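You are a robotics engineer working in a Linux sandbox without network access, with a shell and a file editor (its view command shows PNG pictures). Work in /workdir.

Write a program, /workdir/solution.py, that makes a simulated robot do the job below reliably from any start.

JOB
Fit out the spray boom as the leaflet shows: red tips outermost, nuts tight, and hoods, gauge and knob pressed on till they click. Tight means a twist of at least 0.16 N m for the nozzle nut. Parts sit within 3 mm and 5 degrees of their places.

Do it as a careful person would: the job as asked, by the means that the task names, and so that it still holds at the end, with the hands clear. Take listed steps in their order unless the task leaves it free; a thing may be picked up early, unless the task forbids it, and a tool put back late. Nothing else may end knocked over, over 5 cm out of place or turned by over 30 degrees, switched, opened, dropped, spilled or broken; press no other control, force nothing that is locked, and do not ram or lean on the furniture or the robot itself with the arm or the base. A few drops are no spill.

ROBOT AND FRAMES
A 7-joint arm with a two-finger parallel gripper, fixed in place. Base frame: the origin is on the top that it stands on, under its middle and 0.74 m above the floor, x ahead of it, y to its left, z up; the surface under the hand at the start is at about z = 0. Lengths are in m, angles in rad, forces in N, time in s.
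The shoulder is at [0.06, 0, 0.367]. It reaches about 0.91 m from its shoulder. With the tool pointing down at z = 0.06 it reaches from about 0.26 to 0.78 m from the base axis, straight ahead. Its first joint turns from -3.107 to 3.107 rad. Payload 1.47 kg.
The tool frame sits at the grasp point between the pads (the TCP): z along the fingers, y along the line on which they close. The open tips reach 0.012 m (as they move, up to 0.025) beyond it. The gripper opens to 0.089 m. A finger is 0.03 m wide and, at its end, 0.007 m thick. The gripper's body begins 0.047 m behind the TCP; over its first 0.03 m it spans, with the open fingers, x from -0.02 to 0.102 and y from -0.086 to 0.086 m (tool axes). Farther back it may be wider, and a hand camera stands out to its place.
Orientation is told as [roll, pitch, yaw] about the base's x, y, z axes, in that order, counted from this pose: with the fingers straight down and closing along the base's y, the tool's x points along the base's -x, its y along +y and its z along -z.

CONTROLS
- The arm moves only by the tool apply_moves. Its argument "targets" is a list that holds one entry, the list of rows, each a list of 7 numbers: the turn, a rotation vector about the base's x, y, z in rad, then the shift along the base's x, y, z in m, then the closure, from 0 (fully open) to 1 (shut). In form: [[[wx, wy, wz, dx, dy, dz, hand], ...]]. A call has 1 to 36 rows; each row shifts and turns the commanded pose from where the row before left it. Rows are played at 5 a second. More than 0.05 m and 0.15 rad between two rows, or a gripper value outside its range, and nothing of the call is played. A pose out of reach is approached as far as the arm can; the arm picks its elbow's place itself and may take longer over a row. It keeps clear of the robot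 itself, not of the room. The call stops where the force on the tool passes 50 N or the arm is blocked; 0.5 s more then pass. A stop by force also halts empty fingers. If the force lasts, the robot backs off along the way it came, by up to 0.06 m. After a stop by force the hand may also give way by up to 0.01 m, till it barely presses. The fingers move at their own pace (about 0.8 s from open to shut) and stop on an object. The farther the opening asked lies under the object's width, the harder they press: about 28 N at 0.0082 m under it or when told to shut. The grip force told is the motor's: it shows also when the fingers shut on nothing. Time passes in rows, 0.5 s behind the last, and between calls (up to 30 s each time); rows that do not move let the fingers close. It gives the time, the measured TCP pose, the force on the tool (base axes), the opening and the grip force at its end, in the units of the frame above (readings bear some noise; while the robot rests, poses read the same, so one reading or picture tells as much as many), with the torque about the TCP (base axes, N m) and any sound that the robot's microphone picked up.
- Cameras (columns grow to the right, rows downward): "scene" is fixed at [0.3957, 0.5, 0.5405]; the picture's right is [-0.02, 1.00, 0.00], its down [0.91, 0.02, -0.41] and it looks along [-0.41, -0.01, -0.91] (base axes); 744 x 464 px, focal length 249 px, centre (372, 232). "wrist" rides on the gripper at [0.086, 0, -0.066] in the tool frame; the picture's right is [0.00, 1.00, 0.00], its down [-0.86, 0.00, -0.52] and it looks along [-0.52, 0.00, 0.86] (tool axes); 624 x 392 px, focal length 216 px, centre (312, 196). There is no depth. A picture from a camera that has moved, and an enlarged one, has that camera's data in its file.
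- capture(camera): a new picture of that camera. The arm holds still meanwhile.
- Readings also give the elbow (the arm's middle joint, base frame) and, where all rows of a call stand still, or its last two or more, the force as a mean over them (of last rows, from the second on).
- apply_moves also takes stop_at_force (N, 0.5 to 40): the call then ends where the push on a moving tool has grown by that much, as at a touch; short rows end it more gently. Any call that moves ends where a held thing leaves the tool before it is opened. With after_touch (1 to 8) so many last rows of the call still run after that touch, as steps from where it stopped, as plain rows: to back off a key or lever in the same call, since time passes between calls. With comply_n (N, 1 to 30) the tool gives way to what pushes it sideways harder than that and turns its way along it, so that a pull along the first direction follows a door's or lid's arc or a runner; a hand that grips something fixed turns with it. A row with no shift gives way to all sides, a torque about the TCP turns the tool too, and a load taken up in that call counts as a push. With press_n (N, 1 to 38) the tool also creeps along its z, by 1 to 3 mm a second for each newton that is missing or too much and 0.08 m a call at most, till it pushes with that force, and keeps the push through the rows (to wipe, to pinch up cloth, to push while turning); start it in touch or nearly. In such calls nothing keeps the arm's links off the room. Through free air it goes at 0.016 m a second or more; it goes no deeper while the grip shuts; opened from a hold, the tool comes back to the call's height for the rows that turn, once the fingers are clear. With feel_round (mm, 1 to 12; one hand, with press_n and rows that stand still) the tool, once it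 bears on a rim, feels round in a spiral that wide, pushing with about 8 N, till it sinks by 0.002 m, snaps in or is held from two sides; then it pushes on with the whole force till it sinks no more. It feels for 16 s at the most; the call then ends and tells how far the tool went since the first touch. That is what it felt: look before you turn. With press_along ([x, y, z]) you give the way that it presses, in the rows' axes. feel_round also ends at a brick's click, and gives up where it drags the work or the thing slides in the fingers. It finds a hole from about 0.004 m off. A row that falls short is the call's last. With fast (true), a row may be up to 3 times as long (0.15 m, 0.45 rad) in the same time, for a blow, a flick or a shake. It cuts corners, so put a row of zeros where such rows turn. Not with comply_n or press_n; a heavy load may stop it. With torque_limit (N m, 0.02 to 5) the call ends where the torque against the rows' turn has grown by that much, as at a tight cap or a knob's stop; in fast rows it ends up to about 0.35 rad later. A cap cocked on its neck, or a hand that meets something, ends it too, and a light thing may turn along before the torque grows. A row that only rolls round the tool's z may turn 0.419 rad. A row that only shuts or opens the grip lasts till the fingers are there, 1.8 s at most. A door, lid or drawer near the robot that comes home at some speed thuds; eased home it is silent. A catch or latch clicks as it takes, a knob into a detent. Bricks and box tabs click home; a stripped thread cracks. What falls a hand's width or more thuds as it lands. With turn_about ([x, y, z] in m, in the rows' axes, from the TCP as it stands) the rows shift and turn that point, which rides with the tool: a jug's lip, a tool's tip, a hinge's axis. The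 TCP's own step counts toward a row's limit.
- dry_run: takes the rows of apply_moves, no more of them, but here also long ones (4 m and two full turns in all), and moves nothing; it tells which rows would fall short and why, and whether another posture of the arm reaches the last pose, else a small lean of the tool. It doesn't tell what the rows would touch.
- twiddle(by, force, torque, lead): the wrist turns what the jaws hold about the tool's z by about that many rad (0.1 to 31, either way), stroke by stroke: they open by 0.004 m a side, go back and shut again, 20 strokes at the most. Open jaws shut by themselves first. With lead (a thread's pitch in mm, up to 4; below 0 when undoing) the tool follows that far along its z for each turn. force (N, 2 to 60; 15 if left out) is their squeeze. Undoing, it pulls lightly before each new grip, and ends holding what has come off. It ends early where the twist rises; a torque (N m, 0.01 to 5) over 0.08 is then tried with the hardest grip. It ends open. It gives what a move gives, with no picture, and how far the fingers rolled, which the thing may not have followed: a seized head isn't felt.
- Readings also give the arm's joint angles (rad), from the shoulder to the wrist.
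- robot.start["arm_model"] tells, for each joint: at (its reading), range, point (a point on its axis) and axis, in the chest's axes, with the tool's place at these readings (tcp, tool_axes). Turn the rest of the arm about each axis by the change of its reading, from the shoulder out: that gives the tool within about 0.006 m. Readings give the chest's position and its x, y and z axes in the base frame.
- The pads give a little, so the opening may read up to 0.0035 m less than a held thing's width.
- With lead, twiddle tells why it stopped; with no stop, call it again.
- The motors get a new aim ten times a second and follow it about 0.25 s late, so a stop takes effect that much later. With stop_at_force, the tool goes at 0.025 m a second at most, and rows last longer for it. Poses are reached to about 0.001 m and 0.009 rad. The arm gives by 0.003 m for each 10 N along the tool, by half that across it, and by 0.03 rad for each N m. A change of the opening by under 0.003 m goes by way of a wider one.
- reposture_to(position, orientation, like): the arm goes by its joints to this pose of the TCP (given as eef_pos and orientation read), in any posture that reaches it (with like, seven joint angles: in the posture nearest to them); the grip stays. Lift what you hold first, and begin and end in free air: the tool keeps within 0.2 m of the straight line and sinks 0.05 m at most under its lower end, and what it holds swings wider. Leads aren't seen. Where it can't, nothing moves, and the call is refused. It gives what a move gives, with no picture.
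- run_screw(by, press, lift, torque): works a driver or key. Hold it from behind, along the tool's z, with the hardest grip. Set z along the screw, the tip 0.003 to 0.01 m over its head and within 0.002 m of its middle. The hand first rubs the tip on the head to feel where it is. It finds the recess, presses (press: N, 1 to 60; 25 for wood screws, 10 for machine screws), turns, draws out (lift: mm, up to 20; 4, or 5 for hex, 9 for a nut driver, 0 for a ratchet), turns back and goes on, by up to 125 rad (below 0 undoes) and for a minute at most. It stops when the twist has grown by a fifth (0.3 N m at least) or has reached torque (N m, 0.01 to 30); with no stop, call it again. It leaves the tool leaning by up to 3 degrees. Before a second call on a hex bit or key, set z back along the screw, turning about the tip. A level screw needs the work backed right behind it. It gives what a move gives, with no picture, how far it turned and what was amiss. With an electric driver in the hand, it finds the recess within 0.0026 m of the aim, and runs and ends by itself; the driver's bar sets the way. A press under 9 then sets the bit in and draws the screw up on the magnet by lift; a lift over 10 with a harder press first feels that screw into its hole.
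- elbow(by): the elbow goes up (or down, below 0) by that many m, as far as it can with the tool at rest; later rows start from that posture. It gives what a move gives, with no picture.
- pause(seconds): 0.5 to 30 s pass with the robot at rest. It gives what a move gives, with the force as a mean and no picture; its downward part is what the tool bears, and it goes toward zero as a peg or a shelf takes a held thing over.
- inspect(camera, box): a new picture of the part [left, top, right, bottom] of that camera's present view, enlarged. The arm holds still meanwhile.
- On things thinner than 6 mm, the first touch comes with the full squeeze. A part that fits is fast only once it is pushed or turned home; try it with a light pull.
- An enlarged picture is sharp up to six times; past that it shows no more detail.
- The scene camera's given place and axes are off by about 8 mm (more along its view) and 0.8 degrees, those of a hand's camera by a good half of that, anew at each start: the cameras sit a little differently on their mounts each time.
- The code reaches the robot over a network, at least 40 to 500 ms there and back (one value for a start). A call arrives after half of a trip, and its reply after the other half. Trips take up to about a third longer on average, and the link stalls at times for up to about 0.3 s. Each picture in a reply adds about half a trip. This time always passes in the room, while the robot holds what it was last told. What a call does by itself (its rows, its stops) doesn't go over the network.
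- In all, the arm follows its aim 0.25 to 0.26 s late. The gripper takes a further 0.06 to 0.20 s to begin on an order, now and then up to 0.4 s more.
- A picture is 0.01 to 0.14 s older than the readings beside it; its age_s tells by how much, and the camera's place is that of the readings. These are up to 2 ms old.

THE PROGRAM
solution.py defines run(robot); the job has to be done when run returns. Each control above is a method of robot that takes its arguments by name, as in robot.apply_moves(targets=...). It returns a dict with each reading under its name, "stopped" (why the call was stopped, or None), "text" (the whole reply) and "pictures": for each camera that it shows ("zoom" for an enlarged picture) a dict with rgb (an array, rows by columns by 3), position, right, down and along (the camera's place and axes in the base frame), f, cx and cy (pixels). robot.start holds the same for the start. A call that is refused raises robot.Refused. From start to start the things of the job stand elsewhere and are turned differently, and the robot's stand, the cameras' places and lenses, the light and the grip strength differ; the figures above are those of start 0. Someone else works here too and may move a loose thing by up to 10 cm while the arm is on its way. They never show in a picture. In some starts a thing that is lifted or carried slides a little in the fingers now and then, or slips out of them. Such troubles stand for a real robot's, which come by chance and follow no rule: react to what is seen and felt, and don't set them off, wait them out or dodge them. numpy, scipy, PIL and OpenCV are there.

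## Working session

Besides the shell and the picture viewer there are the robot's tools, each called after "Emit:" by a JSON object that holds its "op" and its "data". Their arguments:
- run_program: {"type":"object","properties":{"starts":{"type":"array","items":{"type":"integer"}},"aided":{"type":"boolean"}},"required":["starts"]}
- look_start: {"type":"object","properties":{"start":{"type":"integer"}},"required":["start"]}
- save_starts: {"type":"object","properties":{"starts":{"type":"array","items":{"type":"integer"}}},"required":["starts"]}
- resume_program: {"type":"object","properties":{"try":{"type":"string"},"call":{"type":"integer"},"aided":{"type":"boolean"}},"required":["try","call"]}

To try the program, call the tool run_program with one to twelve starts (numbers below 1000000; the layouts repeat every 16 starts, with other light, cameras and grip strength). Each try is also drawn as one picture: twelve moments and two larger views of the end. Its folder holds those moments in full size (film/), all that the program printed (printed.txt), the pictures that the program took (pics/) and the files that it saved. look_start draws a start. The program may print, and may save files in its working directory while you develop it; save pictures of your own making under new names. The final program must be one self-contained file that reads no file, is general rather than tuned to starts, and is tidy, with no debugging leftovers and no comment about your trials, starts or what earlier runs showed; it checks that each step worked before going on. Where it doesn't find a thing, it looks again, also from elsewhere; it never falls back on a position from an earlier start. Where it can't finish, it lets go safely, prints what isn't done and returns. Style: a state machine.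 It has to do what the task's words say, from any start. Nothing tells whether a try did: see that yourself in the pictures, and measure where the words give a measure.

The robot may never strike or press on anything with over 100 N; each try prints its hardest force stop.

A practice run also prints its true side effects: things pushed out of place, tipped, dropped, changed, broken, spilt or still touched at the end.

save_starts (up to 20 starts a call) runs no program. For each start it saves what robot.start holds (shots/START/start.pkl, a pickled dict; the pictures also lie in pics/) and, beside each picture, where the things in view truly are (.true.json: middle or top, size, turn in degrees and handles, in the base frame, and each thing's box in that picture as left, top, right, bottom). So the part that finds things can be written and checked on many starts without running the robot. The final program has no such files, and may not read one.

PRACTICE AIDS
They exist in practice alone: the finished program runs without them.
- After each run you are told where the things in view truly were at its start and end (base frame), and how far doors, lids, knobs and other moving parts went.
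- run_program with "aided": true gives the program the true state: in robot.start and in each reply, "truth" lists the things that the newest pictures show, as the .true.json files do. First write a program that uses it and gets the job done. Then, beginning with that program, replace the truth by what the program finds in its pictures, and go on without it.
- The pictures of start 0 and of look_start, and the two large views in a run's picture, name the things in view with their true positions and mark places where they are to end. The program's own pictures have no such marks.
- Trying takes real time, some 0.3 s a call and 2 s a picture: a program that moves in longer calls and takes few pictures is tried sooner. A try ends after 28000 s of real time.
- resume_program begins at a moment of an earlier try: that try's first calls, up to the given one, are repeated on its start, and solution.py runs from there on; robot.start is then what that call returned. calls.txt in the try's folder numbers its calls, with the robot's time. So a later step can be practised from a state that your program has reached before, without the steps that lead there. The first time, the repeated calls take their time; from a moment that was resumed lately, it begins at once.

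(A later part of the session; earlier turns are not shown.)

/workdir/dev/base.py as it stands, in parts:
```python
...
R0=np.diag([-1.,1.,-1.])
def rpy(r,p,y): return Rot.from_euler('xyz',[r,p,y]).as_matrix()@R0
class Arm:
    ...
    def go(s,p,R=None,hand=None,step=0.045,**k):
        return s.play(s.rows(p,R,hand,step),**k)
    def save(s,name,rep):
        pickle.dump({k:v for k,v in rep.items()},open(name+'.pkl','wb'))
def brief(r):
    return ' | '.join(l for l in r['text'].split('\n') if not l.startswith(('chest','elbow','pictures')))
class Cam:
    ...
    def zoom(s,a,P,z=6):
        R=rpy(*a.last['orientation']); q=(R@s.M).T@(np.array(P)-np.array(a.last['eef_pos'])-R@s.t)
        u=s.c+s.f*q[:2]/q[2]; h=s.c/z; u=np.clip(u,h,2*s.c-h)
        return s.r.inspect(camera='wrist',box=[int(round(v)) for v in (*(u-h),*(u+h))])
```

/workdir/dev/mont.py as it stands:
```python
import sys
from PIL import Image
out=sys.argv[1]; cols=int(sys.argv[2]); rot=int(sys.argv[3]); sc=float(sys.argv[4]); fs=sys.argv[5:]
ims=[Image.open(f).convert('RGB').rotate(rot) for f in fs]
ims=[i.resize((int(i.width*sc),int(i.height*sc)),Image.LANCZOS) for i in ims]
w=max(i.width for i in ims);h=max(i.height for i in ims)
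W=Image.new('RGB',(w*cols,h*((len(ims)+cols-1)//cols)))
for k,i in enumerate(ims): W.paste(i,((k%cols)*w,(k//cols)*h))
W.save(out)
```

Emit:
{"op": "run_program", "data": {"starts": [0]}}

```text
start 0: the program ran to its end; ended at 68 s after 77 calls; force stops 0; side effects: none; picture: runs/006_start0/film.png
truly, at the start (base frame, m): gauze strainer middle [0.434, 0.567, 0.013], turned -162.0 degrees; red spray tip middle [0.09, 0.33, 0.01], turned 85.0 degrees; gauze strainer middle [0.188, 0.746, 0.013], turned 49.0 degrees; blue spray tip middle [0.277, 0.463, 0.01], turned 63.0 degrees; gauze strainer middle [0.276, 0.353, 0.013], turned -41.0 degrees; gauze strainer middle [0.156, 0.345, 0.013], turned -23.0 degrees; red spray tip middle [0.275, 0.221, 0.01], turned 106.0 degrees; nozzle nut middle [0.407, 0.682, 0.011], turned -34.0 degrees; drift hood middle [0.337, 0.58, 0.025], turned 124.0 degrees; nozzle nut middle [0.154, 0.701, 0.011], turned -168.0 degrees; drift hood middle [0.112, 0.426, 0.025], turned 133.0 degrees; nozzle nut middle [0.266, -0.221, 0.011], turned 39.0 degrees; drift hood middle [0.378, -0.055, 0.025], turned -90.0 degrees; nozzle nut middle [0.224, -0.165, 0.011], turned -175.0 degrees; drift hood middle [0.289, -0.083, 0.025], turned -106.0 degrees; pressure gauge middle [0.273, 0.132, 0.018], turned -2.0 degrees
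truly, at the end (base frame, m): gauze strainer middle [0.434, 0.567, 0.013], turned -162.0 degrees; red spray tip middle [0.09, 0.33, 0.01], turned 85.0 degrees; gauze strainer middle [0.188, 0.746, 0.013], turned 49.0 degrees; blue spray tip middle [0.277, 0.463, 0.01], turned 63.0 degrees; gauze strainer middle [0.276, 0.353, 0.013], turned -41.0 degrees; gauze strainer middle [0.156, 0.345, 0.013], turned -23.0 degrees; red spray tip middle [0.275, 0.221, 0.01], turned 106.0 degrees; nozzle nut middle [0.407, 0.682, 0.011], turned -34.0 degrees; drift hood middle [0.337, 0.58, 0.025], turned 124.0 degrees; nozzle nut middle [0.154, 0.701, 0.011], turned -168.0 degrees; drift hood middle [0.112, 0.426, 0.025], turned 133.0 degrees; tap knob middle [0.451, -0.045, 0.01], turned 104.0 degrees; boom pipe middle [0.393, 0.28, 0.041], turned -90.0 degrees
.  0.  0.] would fall short: row 3 (row 3: the arm is stretched; short by 0.093 m and 0.524 rad; no clear posture reaches the last pose from here)
[0.84, 0.0, 0.04] [ 0.2   0.   -0.98] [-0.98  0.   -0.2 ] would fall short: row 3 (row 3: the arm is stretched; short by 0.048 m and 0.262 rad; no clear posture reaches the last pose from here)
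[0.84, 0.0, 0.04] [ 0.39  0.   -0.92] [-0.92  0.   -0.39] would fall short: row 3 (row 3: the arm is stretched; short by 0.01 m and 0.052 rad; no clear posture reaches the last pose from here)
[0.84, 0.0, 0.04] [ 0.56  0.   -0.83] [-0.83  0.   -0.56] every row is in reach
[0.87, 0.0, 0.04] [ 0.  0. -1.] [-1.  0.  0.] would fall short: row 3 (row 3: the arm is stretched; short by 0.122 m and 0.646 rad; no clear posture reaches the last pose from here)
[0.87, 0.0, 0.04] [ 0.2   0.   -0.98] [-0.98  0.   -0.2 ] would fall short: row 3 (row 3: the arm is stretched; short by 0.08 m and 0.419 rad; no clear posture reaches the last pose from here)
[0.87, 0.0, 0.04] [ 0.39  0.   -0.92] [-0.92  0.   -0.39] would fall short: row 3 (row 3: the arm is stretched; short by 0.041 m and 0.209 rad; no clear posture reaches the last pose from here)
[0.87, 0.0, 0.04] [ 0.56  0.   -0.83] [-0.83  0.   -0.56] would fall short: row 3 (row 3: the arm is stretched; short by 0.012 m and 0.07 rad; no clear posture reaches the last pose from here)
{'stopped': None, 'text': 'would fall short: row 3 (row 3: the arm is stretched; short by 0.012 m and 0.07 rad; no clear posture reaches the last pose from here)', 'would fall short': 'row 3 (row 3: the arm is stretched; short by 0.012 m and 0.07 rad; no clear posture reaches the last pose from here)', 'pictures': {}}
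t: 56.2 | eef_pos: [0.1799, 0.4997, 0.331] | orientation: [-0.47, -0.176, -1.911] | force: [0.1, 0.0, -0.1] | mean force: [-0.12, -0.12, -0.13] | wrist_torque: [0.01, -0.02, 0.0] | finger_gap: 0.0888 
t: 58.9 | eef_pos: [0.1799, 0.4996, 0.331] | orientation: [-0.468, -0.176, -1.911] | force: [-0.3, -0.4, 0.1] | mean force: [-0.04, 0.09, 0.37] | wrist_torque: [-0.01, -0.05, -0.05] | finger_gap: 0.01
t: 63.2 | eef_pos: [0.1798, 0.5, 0.33] | orientation: [-0.201, 0.466, -0.429] | force: [0.7, 0.5, -0.3] | mean force: [0.36, -0.19, -0.13] | wrist_torque: [-0.03, -0.01, -0.01] | finger_gap: 0.0178 | 
t: 67.3 | eef_pos: [0.1791, 0.4995, 0.33] | orientation: [0.468, 0.181, 1.231] | force: [-0.6, 0.8, -0.2] | mean force: [0.22, -0.05, 0.19] | wrist_torque: [-0.01, -0.03, 0.02] | finger_gap: 0.0178 |
```

```bash
cd /workdir; sed -e 's/| force.*gripper_force: [0-9.-]* //' runs/006_start0/printed.txt | cut -c1-330 | head -33;  P=runs/006_start0/pics; python3 dev/mont.py v/a.png 2 0 1 $P/*zoom.png
```

```text
t: 3.0 | eef_pos: [0.3302, 0.2792, 0.2501] | orientation: [-0.003, 0.3, 0.004] | joint angles: [1.082, 0.007, -0.382, 2.243, 0.211, 1.134, -2.559] | joints allow a turn about the tool's z of
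t: 5.5 | eef_pos: [0.3306, 0.4202, 0.1597] | orientation: [0.002, 0.002, -0.002] | joint angles: [1.304, 0.363, -0.314, 2.117, 0.178, 0.686, -2.267] | joints allow a turn about the tool's z o
t: 9.1 | eef_pos: [0.3307, 0.4202, 0.1598] | orientation: [0.002, 0.002, 1.203] | joint angles: [0.356, 0.438, 0.665, 2.103, -0.401, 0.73, -3.063] | joints allow a turn about the tool's z of:
t: 13.4 | eef_pos: [0.3305, 0.4193, 0.1598] | orientation: [0.0, 0.0, 1.735] | joint angles: [-0.176, 1.665, 1.724, 2.005, -1.593, 1.751, -3.056] | joints allow a turn about the tool's z of:
t: 15.3 | eef_pos: [0.3306, 0.4193, 0.1598] | orientation: [0.0, 0.0, 1.735] | joint angles: [-0.176, 1.665, 1.724, 2.005, -1.593, 1.751, -3.056] | joints allow a turn about the tool's z of: [6.109
t: 19.6 | eef_pos: [0.36, 0.2794, 0.1601] | orientation: [-0.302, -0.002, 0.04] | joint angles: [-0.403, 1.557, 1.698, 2.136, -1.452, 1.969, -1.436] | joints allow a turn about the tool's z of: 
t: 23.7 | eef_pos: [0.3805, 0.2791, 0.16] | orientation: [-0.502, 0.004, -1.562] | joint angles: [-0.555, 1.653, 1.66, 1.901, -1.121, 1.78, -0.159] | joints allow a turn about the tool's z of
t: 26.2 | eef_pos: [0.381, 0.118, 0.16] | orientation: [-0.304, 0.002, -1.564] | joint angles: [-1.114, 1.667, 1.703, 2.311, -1.26, 1.836, -0.323] | joints allow a turn about the tool's z of: [4
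t: 29.7 | eef_pos: [0.3809, 0.0994, 0.1591] | orientation: [0.004, 0.0, -2.759] | joint angles: [-1.333, 1.585, 1.705, 2.588, -1.466, 1.656, 0.876] | joints allow a turn about the tool's z of:
t: 35.4 | eef_pos: [0.3808, 0.0994, 0.1595] | orientation: [0.002, 0.004, -0.164] | joint angles: [-1.325, 1.674, 1.717, 2.587, -1.497, 1.733, -1.717] | joints allow a turn about the tool's z of
t: 39.3 | eef_pos: [0.2814, -0.001, 0.2501] | orientation: [-0.7, 0.007, -1.565] | joint angles: [-1.501, 1.349, 1.789, 2.346, -0.689, 1.997, -0.585] | joints allow a turn about the tool's z o
[0.165, -0.067, 0.03] [ 0.  0. -1.] [ 0.97 -0.24  0.  ] would fall short: row 1 (row 1: joint 2, 7 at its end (1 is at the shoulder); short by 0.25 m and 0.0 rad; no clear posture reaches the last pose from here; it does with the tool turned by [-0.035, 0.262, 0.0] rad about the base axes)
[0.165, -0.067, 0.03] [-0.29  0.07 -0.96] [ 0.93 -0.23 -0.3 ] would fall short: row 1 (row 1: joint 2, 7 at its end (1 is at the shoulder); short by 0.25 m and 0.279 rad; another posture of the arm reaches the last pose)
[0.165, -0.067, 0.03] [-0.55  0.14 -0.83] [ 0.8  -0.2  -0.56] would fall short: row 1 (row 1: joint 2, 7 at its end (1 is at the shoulder); short by 0.239 m and 0.559 rad; another posture of the arm reaches the last pose)
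[0.165, -0.067, 0.03] [-0.7   0.17 -0.7 ] [ 0.68 -0.17 -0.72] would fall short: row 1 (row 1: joint 2, 7 at its end (1 is at the shoulder); short by 0.239 m and 0.733 rad; another posture of the arm reaches the last pose)
[0.165, -0.067, 0.03] [ 0.  0. -1.] [-0.96  0.28  0.  ] would fall short: row 1, 2, 3, 4 (row 1: joint 2, 7 at its end (1 is at the shoulder); short by 0.065 m and 0.768 rad; no clear posture reaches the last pose from here; it does with the tool turned by [0.157, 0.209, 0.0] rad about the base axes)
[0.165, -0.067, 0.03] [-0.29  0.07 -0.96] [-0.92  0.27  0.3 ] would fall short: row 1, 2, 3, 4 (row 1: joint 2, 7 at its end (1 is at the shoulder); short by 0.065 m and 0.768 rad; another posture of the arm reaches the last pose)
[0.165, -0.067, 0.03] [-0.55  0.14 -0.83] [-0.79  0.24  0.56] would fall short: row 1, 2, 3, 4 (row 1: joint 2, 7 at its end (1 is at the shoulder); short by 0.065 m and 0.768 rad; another posture of the arm reaches the last pose)
[0.165, -0.067, 0.03] [-0.7   0.17 -0.7 ] [-0.67  0.21  0.72] would fall short: row 1, 2, 3, 4 (row 1: joint 2, 7 at its end (1 is at the shoulder); short by 0.065 m and 0.768 rad; another posture of the arm reaches the last pose)
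[0.2, 0, 0.04] [ 0.  0. -1.] [-1.  0.  0.] would fall short: row 2, 3 (row 2: the arm would meet the robot's body; short by 0.025 m and 0.332 rad; another posture of the arm reaches the last pose)
[0.2, 0, 0.04] [ 0.  0. -1.] [-0. -1.  0.] would fall short: row 2 (row 2: the arm would meet the robot's body; short by 0.099 m and 0.593 rad; no clear posture reaches the last pose from here; it does with the tool turned by [-0.244, 0.105, 0.0] rad about the base axes)
[0.2, 0, 0.04] [ 0.  0. -1.] [ 0.97 -0.24  0.  ] would fall short: row 1 (row 1: joint 2, 7 at its end (1 is at the shoulder); short by 0.198 m and 0.0 rad; another posture of the arm reaches the last pose)
[0.23, 0, 0.04] [ 0.  0. -1.] [-1.  0.  0.] would fall short: row 3 (row 3: the arm would meet the robot's body; short by 0.059 m and 0.873 rad; another posture of the arm reaches the last pose)
[0.23, 0, 0.04] [ 0.  0. -1.] [-0. -1.  0.] would fall short: row 2 (row 2: the arm would meet the robot's body; short by 0.058 m and 0.384 rad; another posture of the arm reaches the last pose)
[0.23, 0, 0.04] [ 0.  0. -1.] [ 0.97 -0.24  0.  ] would fall short: row 1 (row 1: joint 2, 7 at its end (1 is at the shoulder); short by 0.175 m and 0.017 rad; another posture of the arm reaches the last pose)
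[0.26, 0, 0.04] [ 0.  0. -1.] [-1.  0.  0.] every row is in reach
[0.26, 0, 0.04] [ 0.  0. -1.] [-0. -1.  0.] every row is in reach
[0.26, 0, 0.04] [ 0.  0. -1.] [ 0.97 -0.24  0.  ] would fall short: row 1 (row 1: joint 2, 7 at its end (1 is at the shoulder); short by 0.171 m and 0.0 rad; another posture of the arm reaches the last pose)
[0.8, 0.0, 0.04] [ 0.  0. -1.] [-1.  0.  0.] would fall short: row 3 (row 3: the arm is stretched; short by 0.053 m and 0.314 rad; no clear posture reaches the last pose from here)
[0.8, 0.0, 0.04] [ 0.2   0.   -0.98] [-0.98  0.   -0.2 ] would fall short: row 3 (row 3: the arm is stretched; short by 0.007 m and 0.035 rad; no clear posture reaches the last pose from here; it does with the tool turned by [0.209, -0.489, 0.035] rad about the base axes)
[0.8, 0.0, 0.04] [ 0.39  0.   -0.92] [-0.92  0.   -0.39] every row is in reach
[0.8, 0.0, 0.04] [ 0.56  0.   -0.83] [-0.83  0.   -0.56] every row is in reach
[0.84, 0.0, 0.04] [ 0.  0. -1.] [-1.  0.  0.] would fall short: row 3 (row 3: the arm is stretched; short by 0.093 m and 0.524 rad; no clear posture reaches the last pose from here)
```

View /workdir/v/a.png

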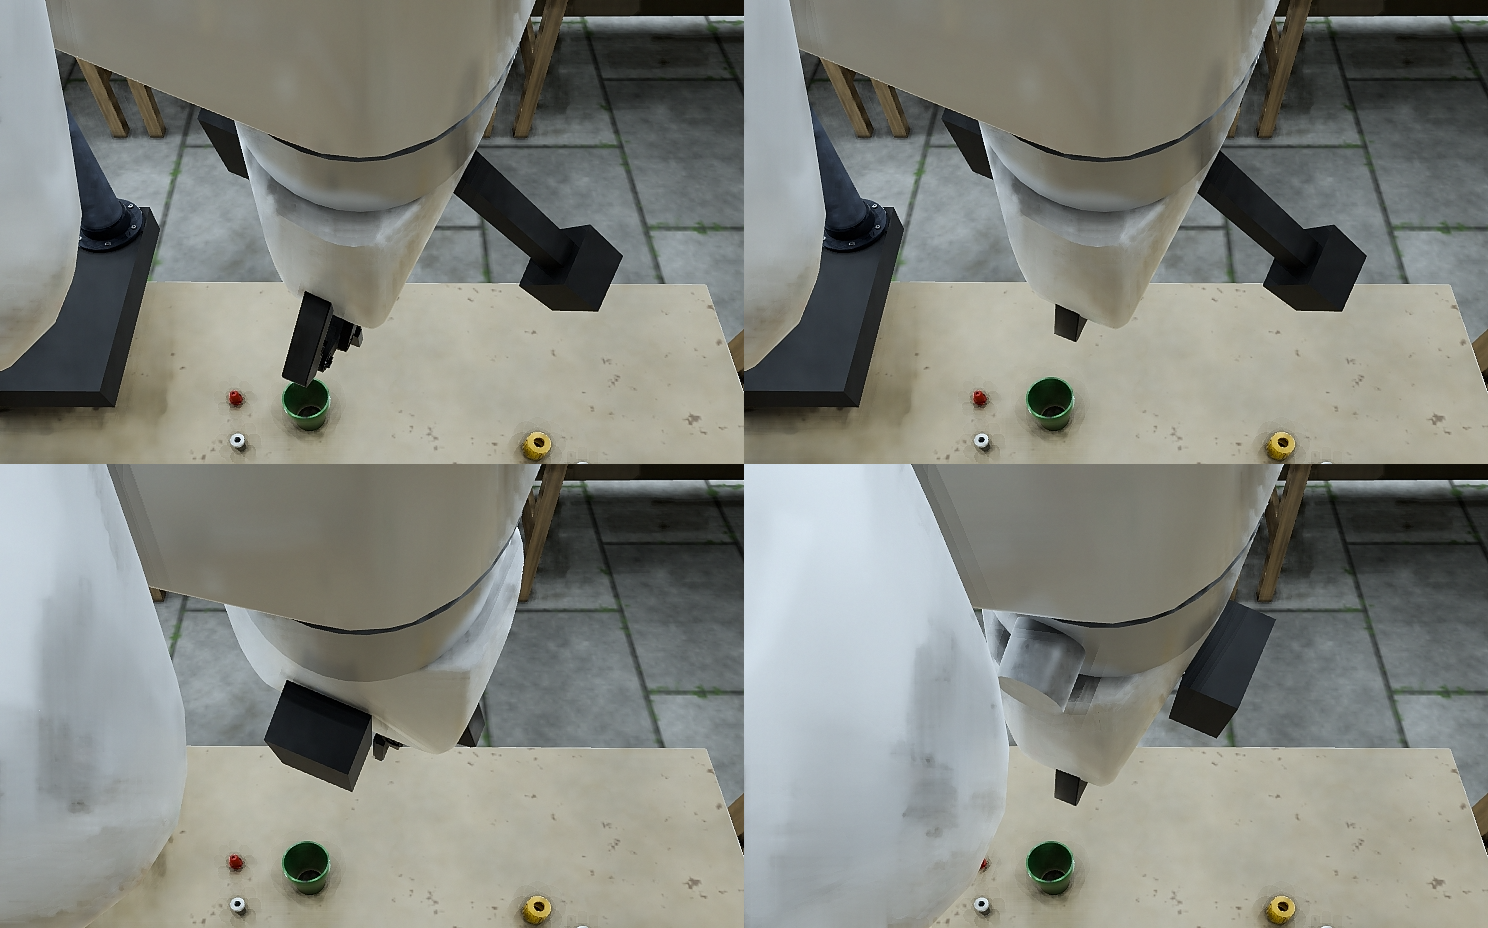

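```bash
cd /workdir; cat > dev/pio.py <<'EOF'
import json,glob,numpy as np,cv2
def load(f):
    p=json.load(open(f[:-4]+'.json'))
    for k in('position','right','down','along'): p[k]=np.array(p[k])
    p['rgb']=cv2.imread(f)[...,::-1].copy(); return p
EOF
cat > dev/cal1.py <<'EOF'
import sys; sys.path.insert(0,'dev')
from pio import *
from scipy.spatial.transform import Rotation as Rot
from scipy.optimize import least_squares
import time
P=[load(f) for f in sorted(glob.glob('runs/006_start0/pics/*wrist.png'))]
sift=cv2.SIFT_create(contrastThreshold=0.02,enable_precise_upscale=True)
for p in P:
    g=cv2.cvtColor(p['rgb'],cv2.COLOR_RGB2GRAY); k,d=sift.detectAndCompute(g,None)
    p['k']=np.array([x.pt for x in k])+0.5; p['d']=d; p['s']=np.array([x.size for x in k]); p['R']=Rot.from_matrix(np.stack([p['right'],p['down'],p['along']],1)).as_matrix()
M=[]
bf=cv2.BFMatcher()
for i in range(len(P)):
    for j in range(i):
        if np.linalg.norm(P[i]['position']-P[j]['position'])<.02: continue
        for a,b in bf.knnMatch(P[i]['d'],P[j]['d'],k=2):
            if a.distance<.8*b.distance and max(P[i]['s'][a.queryIdx],P[j]['s'][a.trainIdx])<10: M.append((i,j,*P[i]['k'][a.queryIdx],*P[j]['k'][a.trainIdx]))
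M=np.array(M); I=M[:,0].astype(int); J=M[:,1].astype(int)
Rs=np.array([p['R'] for p in P]); Ts=np.array([p['position'] for p in P])
def res(x,m):
    dR=Rot.from_rotvec(x[3:6]).as_matrix(); out=[]
    for K,uv in((I[m],M[m,2:4]),(J[m],M[m,4:6])):
        n=(uv-[312,196])/(215.5*(1+x[7])); n=n*(1+x[8]*(n**2).sum(1,keepdims=True))
        d=np.einsum('nij,nj->ni',Rs[K]@dR,np.c_[n,np.ones(len(n))]); o=Ts[K]+Rs[K]@x[:3]
        t=(x[6]-o[:,2])/d[:,2]; out.append((o+d*t[:,None],t))
    return (out[0][0]-out[1][0])[:,:2]/np.hypot(out[0][1],out[1][1])[:,None]*215
for free,sub in ((range(6),None),(range(7),None),(range(9),None),(range(7),[0,2,4,6,8,10]),(range(7),[1,3,5,7,9,11])):
    free=list(free); x=np.zeros(9); al=np.ones(len(M),bool) if sub is None else np.isin(I,sub)&np.isin(J,sub)
    for th in (15,4,1.5,1):
        m=al&(np.linalg.norm(res(x,slice(None)),axis=1)<th)
        def f(y): z=x.copy(); z[free]=y; return res(z,m).ravel()
        r=least_squares(f,x[free],loss='soft_l1',f_scale=th/5,x_scale=.001); x[free]=r.x
    sd=np.sqrt(np.diag(np.linalg.inv(r.jac.T@r.jac)))*r.fun.std()
    print(len(M),m.sum(),r.fun.std().round(3),(x*1000).round(2),(sd*1000).round(2))
EOF
python3 dev/cal1.py
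```

```text
3254 119 0.385 [ 0.26 -2.14  0.27  7.36  5.46  6.07  0.    0.    0.  ] [0.15 0.25 0.16 0.93 0.51 0.53]
3254 87 0.399 [ 0.17  0.36 -1.34 12.38  4.65 10.79  4.71  0.    0.  ] [0.24 0.38 0.61 0.95 0.74 1.02 1.1 ]
3254 99 0.317 [ 1.01 -2.8  -8.66  0.52  1.49  8.83  1.85 38.61  6.64] [0.16 0.43 1.08 1.48 0.52 0.78 0.68 4.64 0.82]
3254 21 0.41 [ 1.93 -0.07  4.83 13.51  0.38  3.35  3.88  0.    0.  ] [0.61 1.33 2.08 1.07 1.78 1.37 1.81]
3254 22 0.359 [ 0.45 -5.31  4.44  6.06  3.45 19.86  6.38  0.    0.  ] [0.89 2.01 2.84 2.57 3.77 7.88 4.  ]
```

```bash
cd /workdir; P=runs/006_start0/pics; F=($(ls $P/*wrist.png)); python3 dev/mont.py v/a.png 2 0 1 ${F[1]} ${F[2]} ${F[3]} ${F[6]} ${F[9]} ${F[11]}
```

```text
(no output)
```

View /workdir/v/a.png

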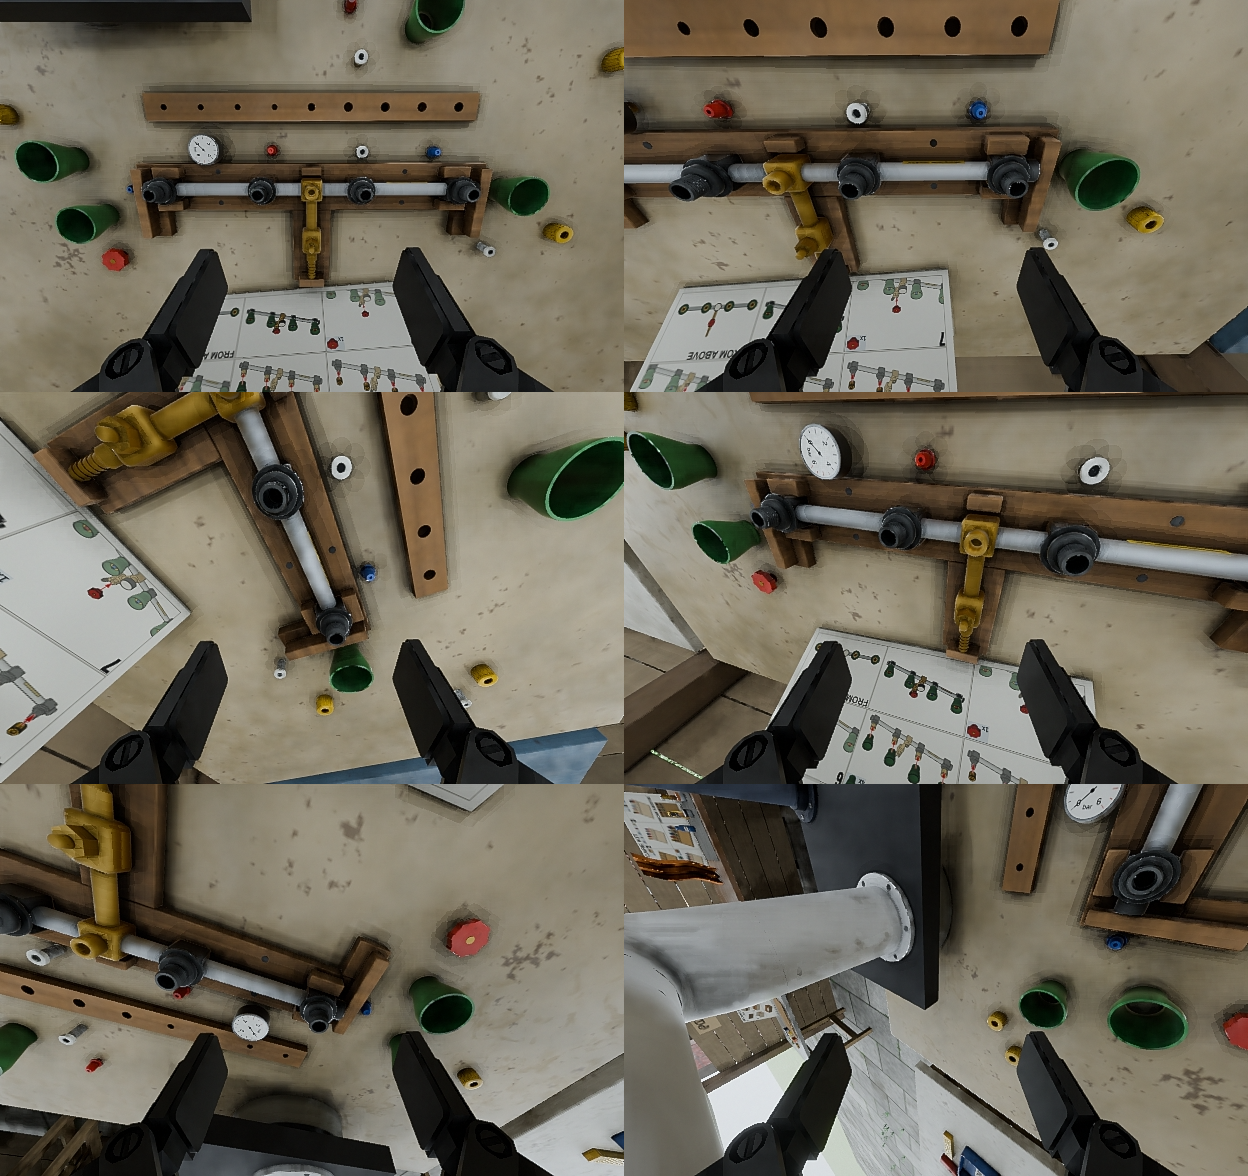

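```bash
cd /workdir; cat > dev/cal2.py <<'EOF'
import sys; sys.path.insert(0,'dev')
from pio import *
from scipy.spatial.transform import Rotation as Rot
from scipy.optimize import least_squares
np.set_printoptions(suppress=True,linewidth=200)
P=[load(f) for f in sorted(glob.glob('runs/006_start0/pics/*wrist.png'))]
for p in P: p['R']=Rot.from_matrix(np.stack([p['right'],p['down'],p['along']],1)).as_matrix()
def proj(p,X,x):
    q=(X-p['position']-p['R']@x[:3])@(p['R']@Rot.from_rotvec(x[3:6]).as_matrix()); n=q[...,:2]/q[...,2:]
    n=n*(1+x[7]*(n**2).sum(-1,keepdims=True))
    return n*p['f']*(1+x[6])+[p['cx']-.5+x[13]*1000,p['cy']-.5+x[14]*1000]
def holes(x):
    k=np.arange(-4,5)[:,None]; return x[8:11]+k*x[12]*np.array([np.cos(x[11]),np.sin(x[11]),0])
x=np.zeros(15); x[8:13]=[.215,.28,.012,np.pi/2,.055]
p=P[1]
def hit(p,u,v,z):
    d=p['along']+p['right']*(u-p['cx'])/p['f']+p['down']*(v-p['cy'])/p['f']; return (p['position']+d*(z-p['position'][2])/d[2])
a,b=hit(p,163,107,.012),hit(p,459,107,.012); x[8:11]=(a+b)/2; x[12]=np.linalg.norm(a-b)/8; print(x)
for it in range(2):
  obs=[]
  for i,p in enumerate(P):
    for k,h in enumerate(holes(x)):
        g=np.arange(-.014,.0141,.0002); G=np.stack([*np.meshgrid(g,g),np.zeros((len(g),)*2)],-1)+h
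        uv=proj(p,G,x).astype('f')
        if uv.min()<0 or uv[...,0].max()>623 or uv[...,1].max()>391: continue
        im=cv2.remap(p['rgb'][...,0].astype('f'),uv[...,0],uv[...,1],cv2.INTER_LINEAR); bg=np.median(im)
        if bg<70: continue
        w=np.clip((bg*.75-im)/(bg*.45),0,1); n,l,st,ce=cv2.connectedComponentsWithStats((w>0).astype('u1'))
        j=l[70,70] if it else (1+np.argmax(st[1:,4]) if n>1 else 0)
        if j==0 or st[j,0]==0 or st[j,1]==0 or st[j,0]+st[j,2]==141 or st[j,1]+st[j,3]==141 or abs(st[j,2]/st[j,3]-1)>.25: continue
        w=w*(l==j); c=(G*w[...,None]).sum((0,1))/w.sum(); obs.append((i,k,*proj(p,c,x),np.sqrt(w.sum()/np.pi)*.4))
  obs=np.array(obs)
  def res(x): H=holes(x); return np.concatenate([proj(P[i],H[obs[obs[:,0]==i,1].astype(int)],x)-obs[obs[:,0]==i,2:4] for i in range(len(P))]).ravel()
  for free in (list(range(15)),list(range(13)),[0,1,2,3,4,5,8,9,10,11,12]):
    x[[6,7,13,14]]=0
    def f(y): z=x.copy(); z[free]=y; return res(z)
    r=least_squares(f,x[free],loss='soft_l1',f_scale=.2,x_scale=.001); x[free]=r.x
    sd=np.sqrt(np.diag(np.linalg.inv(r.jac.T@r.jac)))*r.fun.std()
    print(len(obs),r.fun.std().round(3),np.median(abs(r.fun)).round(3),(x*1000).round(2),(sd*1000).round(2))
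print([np.median(obs[obs[:,1]==k,4]).round(1) for k in range(9)])
e=r.fun.reshape(-1,2)
for i in range(len(P)): print(i,(obs[:,0]==i).sum(),e[obs[:,0]==i].mean(0).round(2),e[obs[:,0]==i].std(0).round(2))
np.save('dev/cal0.npy',x)
EOF
python3 dev/cal2.py
```

```text
[0.         0.         0.         0.         0.         0.         0.         0.         0.21907702 0.27503404 0.012      1.57079633 0.05239137 0.         0.        ]
31 0.053 0.029 [   0.27   -3.18    0.56    1.99    6.26    7.07   -0.97   -0.44  215.37  279.27   12.59 1570.85   52.      0.12    0.28] [0.06 0.12 0.22 0.82 0.31 0.26 0.48 0.29 0.06 0.03 0.21 0.3  0.01 0.08 0.19]
31 0.056 0.028 [   0.3    -3.28    0.89    3.21    5.77    7.22   -1.33   -0.19  215.33  279.3    12.41 1570.56   52.01    0.      0.  ] [0.06 0.11 0.15 0.18 0.17 0.25 0.42 0.26 0.06 0.02 0.2  0.26 0.01]
31 0.061 0.037 [   0.34   -3.45    0.86    3.28    5.61    7.53    0.      0.    215.23  279.32   12.03 1570.21   52.02    0.      0.  ] [0.06 0.09 0.11 0.19 0.17 0.23 0.05 0.02 0.15 0.22 0.01]
54 0.098 0.053 [   0.41   -2.9     0.11    1.14    5.48    6.1    -0.07   -0.69  215.43  279.19   12.85 1571.18   52.01   -0.01    0.6 ] [0.1  0.11 0.23 0.6  0.44 0.19 0.68 0.47 0.04 0.03 0.16 0.24 0.01 0.11 0.14]
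54 0.11 0.054 [   0.47   -3.01    0.73    3.39    5.32    6.2    -1.58   -0.78  215.44  279.19   12.8  1571.06   52.03    0.      0.  ] [0.1  0.12 0.2  0.31 0.31 0.21 0.64 0.47 0.05 0.03 0.17 0.25 0.01]
54 0.118 0.064 [   0.61   -3.02    0.35    3.53    4.84    6.14    0.      0.    215.4   279.2    12.68 1571.07   52.03    0.      0.  ] [0.09 0.12 0.13 0.32 0.28 0.22 0.05 0.03 0.16 0.26 0.01]
[np.float64(7.8), np.float64(7.8), np.float64(7.6), np.float64(7.7), np.float64(10.3), np.float64(12.3), np.float64(12.4), np.float64(12.3), np.float64(12.2)]
0 9 [-0.01 -0.06] [0.07 0.05]
1 9 [ 0.05 -0.03] [0.09 0.05]
2 6 [0.03 0.04] [0.13 0.03]
3 3 [0.08 0.03] [0.01 0.09]
4 4 [-0.01 -0.06] [0.05 0.03]
5 4 [ 0.02 -0.04] [0.03 0.03]
6 0 [nan nan] [nan nan]
7 7 [0.14 0.01] [0.06 0.05]
8 4 [-0.17  0.03] [0.03 0.02]
9 6 [-0.22 -0.02] [0.21 0.1 ]
10 0 [nan nan] [nan nan]
11 2 [-0.04  0.25] [0.09 0.02]/workdir/dev/cal2.py:42: RuntimeWarning: Mean of empty slice.
  for i in range(len(P)): print(i,(obs[:,0]==i).sum(),e[obs[:,0]==i].mean(0).round(2),e[obs[:,0]==i].std(0).round(2))
numpy/_core/_methods.py:136: RuntimeWarning: invalid value encountered in divide
  ret = um.true_divide(
numpy/_core/_methods.py:222: RuntimeWarning: Degrees of freedom <= 0 for slice
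  ret = _var(a, axis=axis, dtype=dtype, out=out, ddof=ddof,
numpy/_core/_methods.py:180: RuntimeWarning: invalid value encountered in divide
  arrmean = um.true_divide(arrmean, div, out=arrmean,
numpy/_core/_methods.py:211: RuntimeWarning: invalid value encountered in divide
  ret = um.true_divide(
```

```bash
cd /workdir
cat > dev/kin.py <<'EOF'
class Kinematics:
    """Forward and inverse kinematics from the model that the robot reports."""

    def __init__(self, start):
        model = start["arm_model"]
        chest = np.array(start["chest position"])
        self.at = np.array(model["at"])
        self.low, self.high = np.array(model["range"]).T
        self.points = np.array(model["point"]) + chest
        self.axes = unit(np.array(model["axis"]))
        self.tcp = np.array(model["tcp"]) + chest
        self.tool = rpy(*start["orientation"])

    def forward(self, q):
        """Tool positions, tool axes, joint points and joint axes for rows of joint angles."""
        turn, shift = np.tile(np.eye(3), (len(q), 1, 1)), np.zeros((len(q), 3))
        points, axes = [], []
        for j in range(7):
            points.append(turn @ self.points[j] + shift)
            axes.append(turn @ self.axes[j])
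            turn = turn @ Rot.from_rotvec(np.outer(q[:, j] - self.at[j], self.axes[j])).as_matrix()
            shift = points[-1] - turn @ self.points[j]
        return turn @ self.tcp + shift, turn @ self.tool, np.stack(points, 1), np.stack(axes, 1)

    def solve(self, p, R):
        """Elbow-up joint angles for rows of tool poses, and which of them are reached."""
        wrist = p - 0.247 * R[:, :, 2] - self.points[0]
        bearing = np.arctan2(wrist[:, 1], wrist[:, 0])
        out = np.hypot(wrist[:, 0], wrist[:, 1])
        q = np.zeros((len(p), 7))
        q[:, 0] = bearing
        q[:, 1] = np.interp(out, [0.15, 0.35, 0.75], [0.0, 0.1, 1.2])
        q[:, 3] = np.interp(out, [0.15, 0.35, 0.75], [2.9, 2.6, 1.0])
        q[:, 5] = np.pi - q[:, 1] - q[:, 3]
        q[:, 6] = wrap(bearing - np.arctan2(R[:, 1, 0] + R[:, 0, 1], R[:, 0, 0] - R[:, 1, 1]))
        for step in range(30):
            tcp, axes_now, points, axes = self.forward(q)
            miss = np.hstack([p - tcp, 0.3 * Rot.from_matrix(R @ axes_now.transpose(0, 2, 1)).as_rotvec()])
            Jt = np.concatenate([np.cross(axes, tcp[:, None] - points), 0.3 * axes], 2)
            J = Jt.transpose(0, 2, 1)
            pull = -q * [0, 0, 0.5, 0, 0.15, 0, 0] * (step < 22)
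            rest = miss[..., None] - J @ pull[..., None]
            change = pull + (Jt @ np.linalg.solve(J @ Jt + 1e-4 * np.eye(6), rest))[..., 0]
            q += change / np.maximum(1, abs(change).max(1, keepdims=True) / 0.4)
        q[:, 6] = wrap(q[:, 6])
        inside = ((q > self.low + 0.05) & (q < self.high - 0.05)).all(1)
        return q, inside & (np.linalg.norm(miss, axis=1) < 0.001)
def unit(v): return v/np.linalg.norm(v,axis=-1,keepdims=True)
def wrap(a): return (a+np.pi)%(2*np.pi)-np.pi
def lean(az,th,spin):
    return Rot.from_euler('z',az).as_matrix()@Rot.from_euler('y',-th).as_matrix()@Rot.from_euler('z',spin).as_matrix()@R0
def jump(a,k,p,R,v=True):
    p=np.array(p,float); q,ok=k.solve(p[None],R[None]); t=a.last['t']
    a.last=a.r.reposture_to(position=[float(x) for x in p],orientation=[float(x) for x in Rot.from_matrix(R@R0).as_euler('xyz')],like=[float(x) for x in q[0]])
    a.p,a.R=p,R
    if v: print('jump',ok,q[0].round(2),np.round(a.last['joint angles'],2),round(a.last['t']-t,1),err(a))
def err(a): return ((np.array(a.last['eef_pos'])-a.p)*1000).round(1),(Rot.from_matrix(rpy(*a.last['orientation'])@a.R.T).as_rotvec()*1000).round(0)
EOF
cat > dev/e4.py <<'EOF'
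def run(robot):
    a=Arm(robot); c=Cam(robot); k=Kinematics(robot.start)
    sc=robot.start['pictures']['scene']
    if robot.start['eef_pos'][0]>.3:
        d=unit(np.array([0.3,-0.2,0])-sc['position']*[1,1,0]); az=np.arctan2(d[1],d[0]); print(sc['position'],az)
        for sp,h in ((1.5708,0),(1.5708,0.8),(3.1416,0.8),(3.1416,0)):
            jump(a,k,[0.3,-0.2,sc['position'][2]-.1],rpy(0,0,az+sp)); a.go(a.p,hand=h); a.go(a.p); print(brief(a.last)[:220])
            q=a.p+[0,0,0.09]-sc['position']; u=sc['cx']+sc['f']*(q@sc['right'])/(q@sc['along']); v=sc['cy']+sc['f']*(q@sc['down'])/(q@sc['along'])
            if v<70:
                a.go(a.p-[0,0,.15]); print(brief(a.last)[:220])
                q=a.p+[0,0,0.09]-sc['position']; u=sc['cx']+sc['f']*(q@sc['right'])/(q@sc['along']); v=sc['cy']+sc['f']*(q@sc['down'])/(q@sc['along'])
            robot.inspect(camera='scene',box=[int(u-160),max(0,int(v-100)),int(u+160),int(v+100)])
        return
    R=rpy(0,0,0)
    for P in ([0.33,0.07,0.06],[0.33,0.21,0.06],[0.33,0.28,0.05],[0.42,0.28,0.05],[0.33,0.35,0.06],[0.33,0.49,0.06]):
        R=rpy(0,0,-1.5708)
        jump(a,k,np.array(P)+[0,-0.086,0.10],R); a.go(a.p); print(err(a))
        robot.capture(camera='wrist'); c.zoom(a,P,5)
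    for d in ([.0003,0,0],[.0003,0,0],[.0003,0,0],[-.0003,0,0],[-.0003,0,0],[-.0003,0,0],[0,.0003,0],[0,.0003,0],[0,.0003,0],[0,-.0003,0],[0,-.0003,0],[0,-.0003,0],[0,0,-.005],[0,0,-.005],[0,0,-.005],[0,0,-.005],[0,0,.005]):
        a.go(a.p+d); print(d,err(a))
    jump(a,k,[0.3,0.62,0.1],rpy(0,0,0))
    for h in (0,0.4,0.8,1):
        a.go(a.p,hand=h); print(h,a.last['finger_gap'],a.last['gripper_force'],a.last['t']); robot.inspect(camera='wrist',box=[170,214,454,392])
    r=a.go([0.3,0.62,0.04]); r=a.go([0.3,0.62,0.015],step=.002,stop_at_force=3); print(r['stopped'],brief(r))
    r=a.go(a.p); print(brief(r))
    r=a.go(a.p+[0,0,.1]); print(brief(r))
EOF
cat dev/base.py dev/kin.py dev/e4.py > solution.py
```

```text
(no output)
```

Emit:
{"op": "run_program", "data": {"starts": [0,6]}}

```text
start 0: the program ran to its end; ended at 49 s after 54 calls; force stops 0; side effects: none; picture: runs/007_start0/film.png
truly, at the start (base frame, m): gauze strainer middle [0.434, 0.567, 0.013], turned -162.0 degrees; red spray tip middle [0.09, 0.33, 0.01], turned 85.0 degrees; gauze strainer middle [0.188, 0.746, 0.013], turned 49.0 degrees; blue spray tip middle [0.277, 0.463, 0.01], turned 63.0 degrees; gauze strainer middle [0.276, 0.353, 0.013], turned -41.0 degrees; gauze strainer middle [0.156, 0.345, 0.013], turned -23.0 degrees; red spray tip middle [0.275, 0.221, 0.01], turned 106.0 degrees; nozzle nut middle [0.407, 0.682, 0.011], turned -34.0 degrees; drift hood middle [0.337, 0.58, 0.025], turned 124.0 degrees; nozzle nut middle [0.154, 0.701, 0.011], turned -168.0 degrees; drift hood middle [0.112, 0.426, 0.025], turned 133.0 degrees; nozzle nut middle [0.266, -0.221, 0.011], turned 39.0 degrees; drift hood middle [0.378, -0.055, 0.025], turned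 -90.0 degrees; nozzle nut middle [0.224, -0.165, 0.011], turned -175.0 degrees; drift hood middle [0.289, -0.083, 0.025], turned -106.0 degrees; pressure gauge middle [0.273, 0.132, 0.018], turned -2.0 degrees
truly, at the end (base frame, m): gauze strainer middle [0.434, 0.567, 0.013], turned -162.0 degrees; gauze strainer middle [0.188, 0.746, 0.013], turned 49.0 degrees; blue spray tip middle [0.277, 0.463, 0.01], turned 63.0 degrees; gauze strainer middle [0.276, 0.353, 0.013], turned -41.0 degrees; red spray tip middle [0.275, 0.221, 0.01], turned 106.0 degrees; nozzle nut middle [0.407, 0.682, 0.011], turned -34.0 degrees; drift hood middle [0.337, 0.58, 0.025], turned 124.0 degrees; nozzle nut middle [0.266, -0.221, 0.011], turned 39.0 degrees; drift hood middle [0.378, -0.055, 0.025], turned -90.0 degrees; nozzle nut middle [0.224, -0.165, 0.011], turned -175.0 degrees; drift hood middle [0.289, -0.083, 0.025], turned -106.0 degrees; pressure gauge middle [0.273, 0.132, 0.018], turned -2.0 degrees; tap knob middle [0.451, -0.045, 0.01], turned 104.0 degrees; boom pipe middle [0.393, 0.28, 0.041], turned -90.0 degrees
0003, 0, 0] (array([-0.3,  0.1, -0.4]), array([ 2., -0., -1.]))
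[-0.0003, 0, 0] (array([-0. ,  0.1, -0.4]), array([ 2., -0., -1.]))
[-0.0003, 0, 0] (array([ 0.3,  0.1, -0.4]), array([ 2., -0., -1.]))
[-0.0003, 0, 0] (array([-0.3,  0.2, -0.5]), array([ 2.,  2., -2.]))
[0, 0.0003, 0] (array([-0.5,  0.1, -0.4]), array([ 2., -0., -2.]))
[0, 0.0003, 0] (array([-0.5, -0.2, -0.4]), array([ 2., -0., -2.]))
[0, 0.0003, 0] (array([ 0.2,  0.1, -0.6]), array([ 2.,  2., -2.]))
[0, -0.0003, 0] (array([ 0. ,  0.3, -0.4]), array([ 2., -0., -2.]))
[0, -0.0003, 0] (array([ 0.3, -0.5, -0.6]), array([ 2., -0., -2.]))
[0, -0.0003, 0] (array([ 0.3, -0.1, -0.5]), array([ 2., -0., -2.]))
[0, 0, -0.005] (array([ 0.1,  0.1, -0.1]), array([ 2.,  2., -2.]))
[0, 0, -0.005] (array([ 0.3,  0.3, -0.1]), array([ 2., -0., -2.]))
[0, 0, -0.005] (array([ 0.2, -0.1,  0.2]), array([ 2.,  2., -2.]))
[0, 0, -0.005] (array([0.1, 0.1, 0.4]), array([ 3., -0., -2.]))
[0, 0, 0.005] (array([-0.1, -0.4, -0.1]), array([ 3., -0., -2.]))
jump [ True] [ 1.2   0.96 -0.    1.27 -0.    0.92 -1.94] [ 1.18  0.96  0.03  1.27 -0.04  0.92 -1.92] 2.5 (array([-0.1,  0.4, -0.1]), array([ 2., -2.,  2.]))
0 0.0888 0.1 36.0
0.4 0.0529 0.1 37.7
0.8 0.0178 0.1 39.4
1 0.0 22.5 40.8
stopped in row 11: the force on the tool changed by as much as was asked; the commanded pose now lies on the row's line, as far along as the tool got t: 45.6 | eef_pos: [0.3001, 0.6209, 0.0245] | orientation: [0.002, 0.0, 0.0] | force: [-0.1, -0.1, 0.2] | wrist_torque: [-0.01, -0.01, 0.02] | finger_gap: 0.0 | gripper_force: 22.5 | joint angles: [1.173, 1.117, 0.044, 1.206, -0.054, 0.817, -1.911] | joints allow a turn about the tool's z of: [5.411, -1.396] | stopped in row 11: the force on the tool changed by as much as was asked; the commanded pose now lies on the row's line, as far along as the tool got
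t: 47.2 | eef_pos: [0.2997, 0.6203, 0.0244] | orientation: [0.003, 0.0, 0.0] | force: [-0.4, 0.6, 1.7] | mean force: [-0.41, -0.52, 0.69] | wrist_torque: [-0.01, -0.03, -0.01] | finger_gap: 0.0 | gripper_force: 22.5 | joint angles: [1.171, 1.114, 0.045, 1.215, -0.054, 0.813, -1.913] | joints allow a turn about the tool's z of: [5.411, -1.396]
t: 48.5 | eef_pos: [0.3003, 0.6179, 0.1213] | orientation: [0.0, 0.0, -0.001] | force: [0.3, 0.2, -1.4] | wrist_torque: [0.04, -0.01, 0.02] | finger_gap: 0.0 | gripper_force: 23.1 | joint angles: [1.154, 0.913, 0.07, 1.283, -0.068, 0.949, -1.906] | joints allow a turn about the tool's z of: [5.411, -1.396]

start 6: the program ran to its end; ended at 25 s after 20 calls; force stops 0; side effects: none; picture: runs/007_start6/film.png
truly, at the start (base frame, m): gauze strainer middle [0.594, 0.248, 0.013], turned -33.0 degrees; red spray tip middle [0.375, -0.024, 0.01], turned -54.0 degrees; gauze strainer middle [0.294, 0.194, 0.013], turned 58.0 degrees; blue spray tip middle [0.405, 0.005, 0.01], turned -168.0 degrees; gauze strainer middle [0.457, 0.073, 0.013], turned 1.0 degrees; blue spray tip middle [0.123, -0.373, 0.01], turned 142.0 degrees; gauze strainer middle [0.481, 0.238, 0.013], turned 97.0 degrees; red spray tip middle [0.205, 0.044, 0.01], turned 107.0 degrees; nozzle nut middle [0.786, 0.015, 0.011], turned 27.0 degrees; drift hood middle [0.514, 0.157, 0.025], turned 90.0 degrees; nozzle nut middle [0.799, 0.137, 0.011], turned 156.0 degrees; drift hood middle [0.638, 0.121, 0.025], turned 158.0 degrees; nozzle nut middle [0.122, -0.29, 0.011], turned 143.0 degrees; drift hood middle [0.199, -0.364, 0.025], turned 139.0 degrees; nozzle nut middle [0.012, -0.344, 0.011], turned -32.0 degrees; drift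 hood middle [0.365, -0.482, 0.025], turned 18.0 degrees
truly, at the end (base frame, m): gauze strainer middle [0.594, 0.248, 0.013], turned -33.0 degrees; gauze strainer middle [0.294, 0.194, 0.013], turned 58.0 degrees; blue spray tip middle [0.405, 0.005, 0.01], turned -168.0 degrees; gauze strainer middle [0.457, 0.073, 0.013], turned 1.0 degrees; blue spray tip middle [0.123, -0.373, 0.01], turned 142.0 degrees; gauze strainer middle [0.481, 0.238, 0.013], turned 97.0 degrees; red spray tip middle [0.205, 0.044, 0.01], turned 107.0 degrees; nozzle nut middle [0.786, 0.015, 0.011], turned 27.0 degrees; drift hood middle [0.514, 0.157, 0.025], turned 90.0 degrees; nozzle nut middle [0.799, 0.137, 0.011], turned 156.0 degrees; drift hood middle [0.638, 0.121, 0.025], turned 158.0 degrees; nozzle nut middle [0.122, -0.29, 0.011], turned 143.0 degrees; drift hood middle [0.199, -0.364, 0.025], turned 139.0 degrees; nozzle nut middle [0.012, -0.344, 0.011], turned -32.0 degrees; drift hood middle [0.365, -0.482, 0.025], turned 18.0 degrees; pressure gauge middle [0.346, 0.155, 0.018], turned 81.0 degrees
[ 0.0559 -0.4968  0.542 ] 0.882521826235203
jump [ True] [-0.69 -0.56 -0.    2.23  0.    1.48 -0.01] [-0.68 -0.56 -0.01  2.22 -0.    1.48 -0.  ] 3.5 (array([ 0.1, -0.3, -0.3]), array([ 6., -1.,  1.]))
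t: 5.3 | eef_pos: [0.3002, -0.2002, 0.4418] | orientation: [-0.005, -0.002, 2.456] | force: [0.3, 0.3, 0.0] | mean force: [0.25, 0.09, -0.34] | wrist_torque: [0.01, 0.01, 0.03] | finger_gap: 0.0888 | gripper_force: 0.1 |
t: 6.8 | eef_pos: [0.2979, -0.2002, 0.2947] | orientation: [-0.002, 0.0, 2.454] | force: [-0.4, 0.7, -0.4] | wrist_torque: [0.0, 0.03, 0.0] | finger_gap: 0.0888 | gripper_force: 0.1 | joint angles: [-0.668, -0.52, -0.031
jump [ True] [-0.69 -0.56 -0.    2.23  0.    1.48 -0.01] [-0.68 -0.56 -0.01  2.23 -0.    1.48 -0.  ] 1.7 (array([ 0.1,  0. , -0.3]), array([-0., -4.,  3.]))
t: 11.1 | eef_pos: [0.3001, -0.2, 0.4423] | orientation: [-0.002, 0.002, 2.456] | force: [-0.1, -0.7, 0.5] | mean force: [0.02, -0.14, 0.25] | wrist_torque: [0.02, -0.07, -0.02] | finger_gap: 0.0179 | gripper_force: 0.0 
t: 12.7 | eef_pos: [0.2985, -0.2001, 0.292] | orientation: [-0.002, 0.0, 2.454] | force: [-0.5, 0.1, 0.0] | wrist_torque: [0.0, -0.01, -0.03] | finger_gap: 0.0179 | gripper_force: 0.1 | joint angles: [-0.668, -0.515, -0.
jump [ True] [-0.69 -0.56 -0.    2.22  0.    1.48 -1.58] [-0.69 -0.56 -0.    2.23 -0.    1.48 -1.58] 3.0 (array([-0.1, -0.3, -0.4]), array([-1., -2.,  0.]))
t: 17.5 | eef_pos: [0.2999, -0.2002, 0.4418] | orientation: [0.002, 0.0, -2.26] | force: [0.3, -0.5, 0.3] | mean force: [-0.03, -0.38, 0.03] | wrist_torque: [0.0, 0.01, -0.03] | finger_gap: 0.0179 | gripper_force: 0.1 | 
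t: 19.0 | eef_pos: [0.2995, -0.2004, 0.2916] | orientation: [0.0, 0.0, -2.262] | force: [-0.2, 0.1, 0.3] | wrist_torque: [0.02, -0.01, 0.03] | finger_gap: 0.0179 | gripper_force: 0.0 | joint angles: [-0.663, -0.51, -0.03
jump [ True] [-0.69 -0.56 -0.    2.22  0.    1.48 -1.58] [-0.69 -0.56 -0.01  2.23 -0.    1.48 -1.57] 1.7 (array([ 0.3, -0.2, -0.1]), array([-3., -3., -1.]))
t: 23.3 | eef_pos: [0.3005, -0.1999, 0.4422] | orientation: [0.002, -0.002, -2.26] | force: [0.2, -0.8, 0.1] | mean force: [0.05, -0.12, -0.34] | wrist_torque: [-0.01, -0.02, -0.01] | finger_gap: 0.089 | gripper_force: 0
t: 24.8 | eef_pos: [0.2986, -0.1995, 0.2935] | orientation: [0.0, 0.0, -2.26] | force: [0.8, 0.3, 0.4] | wrist_torque: [-0.01, -0.01, 0.0] | finger_gap: 0.089 | gripper_force: 0.1 | joint angles: [-0.689, -0.518, -0.007,
```

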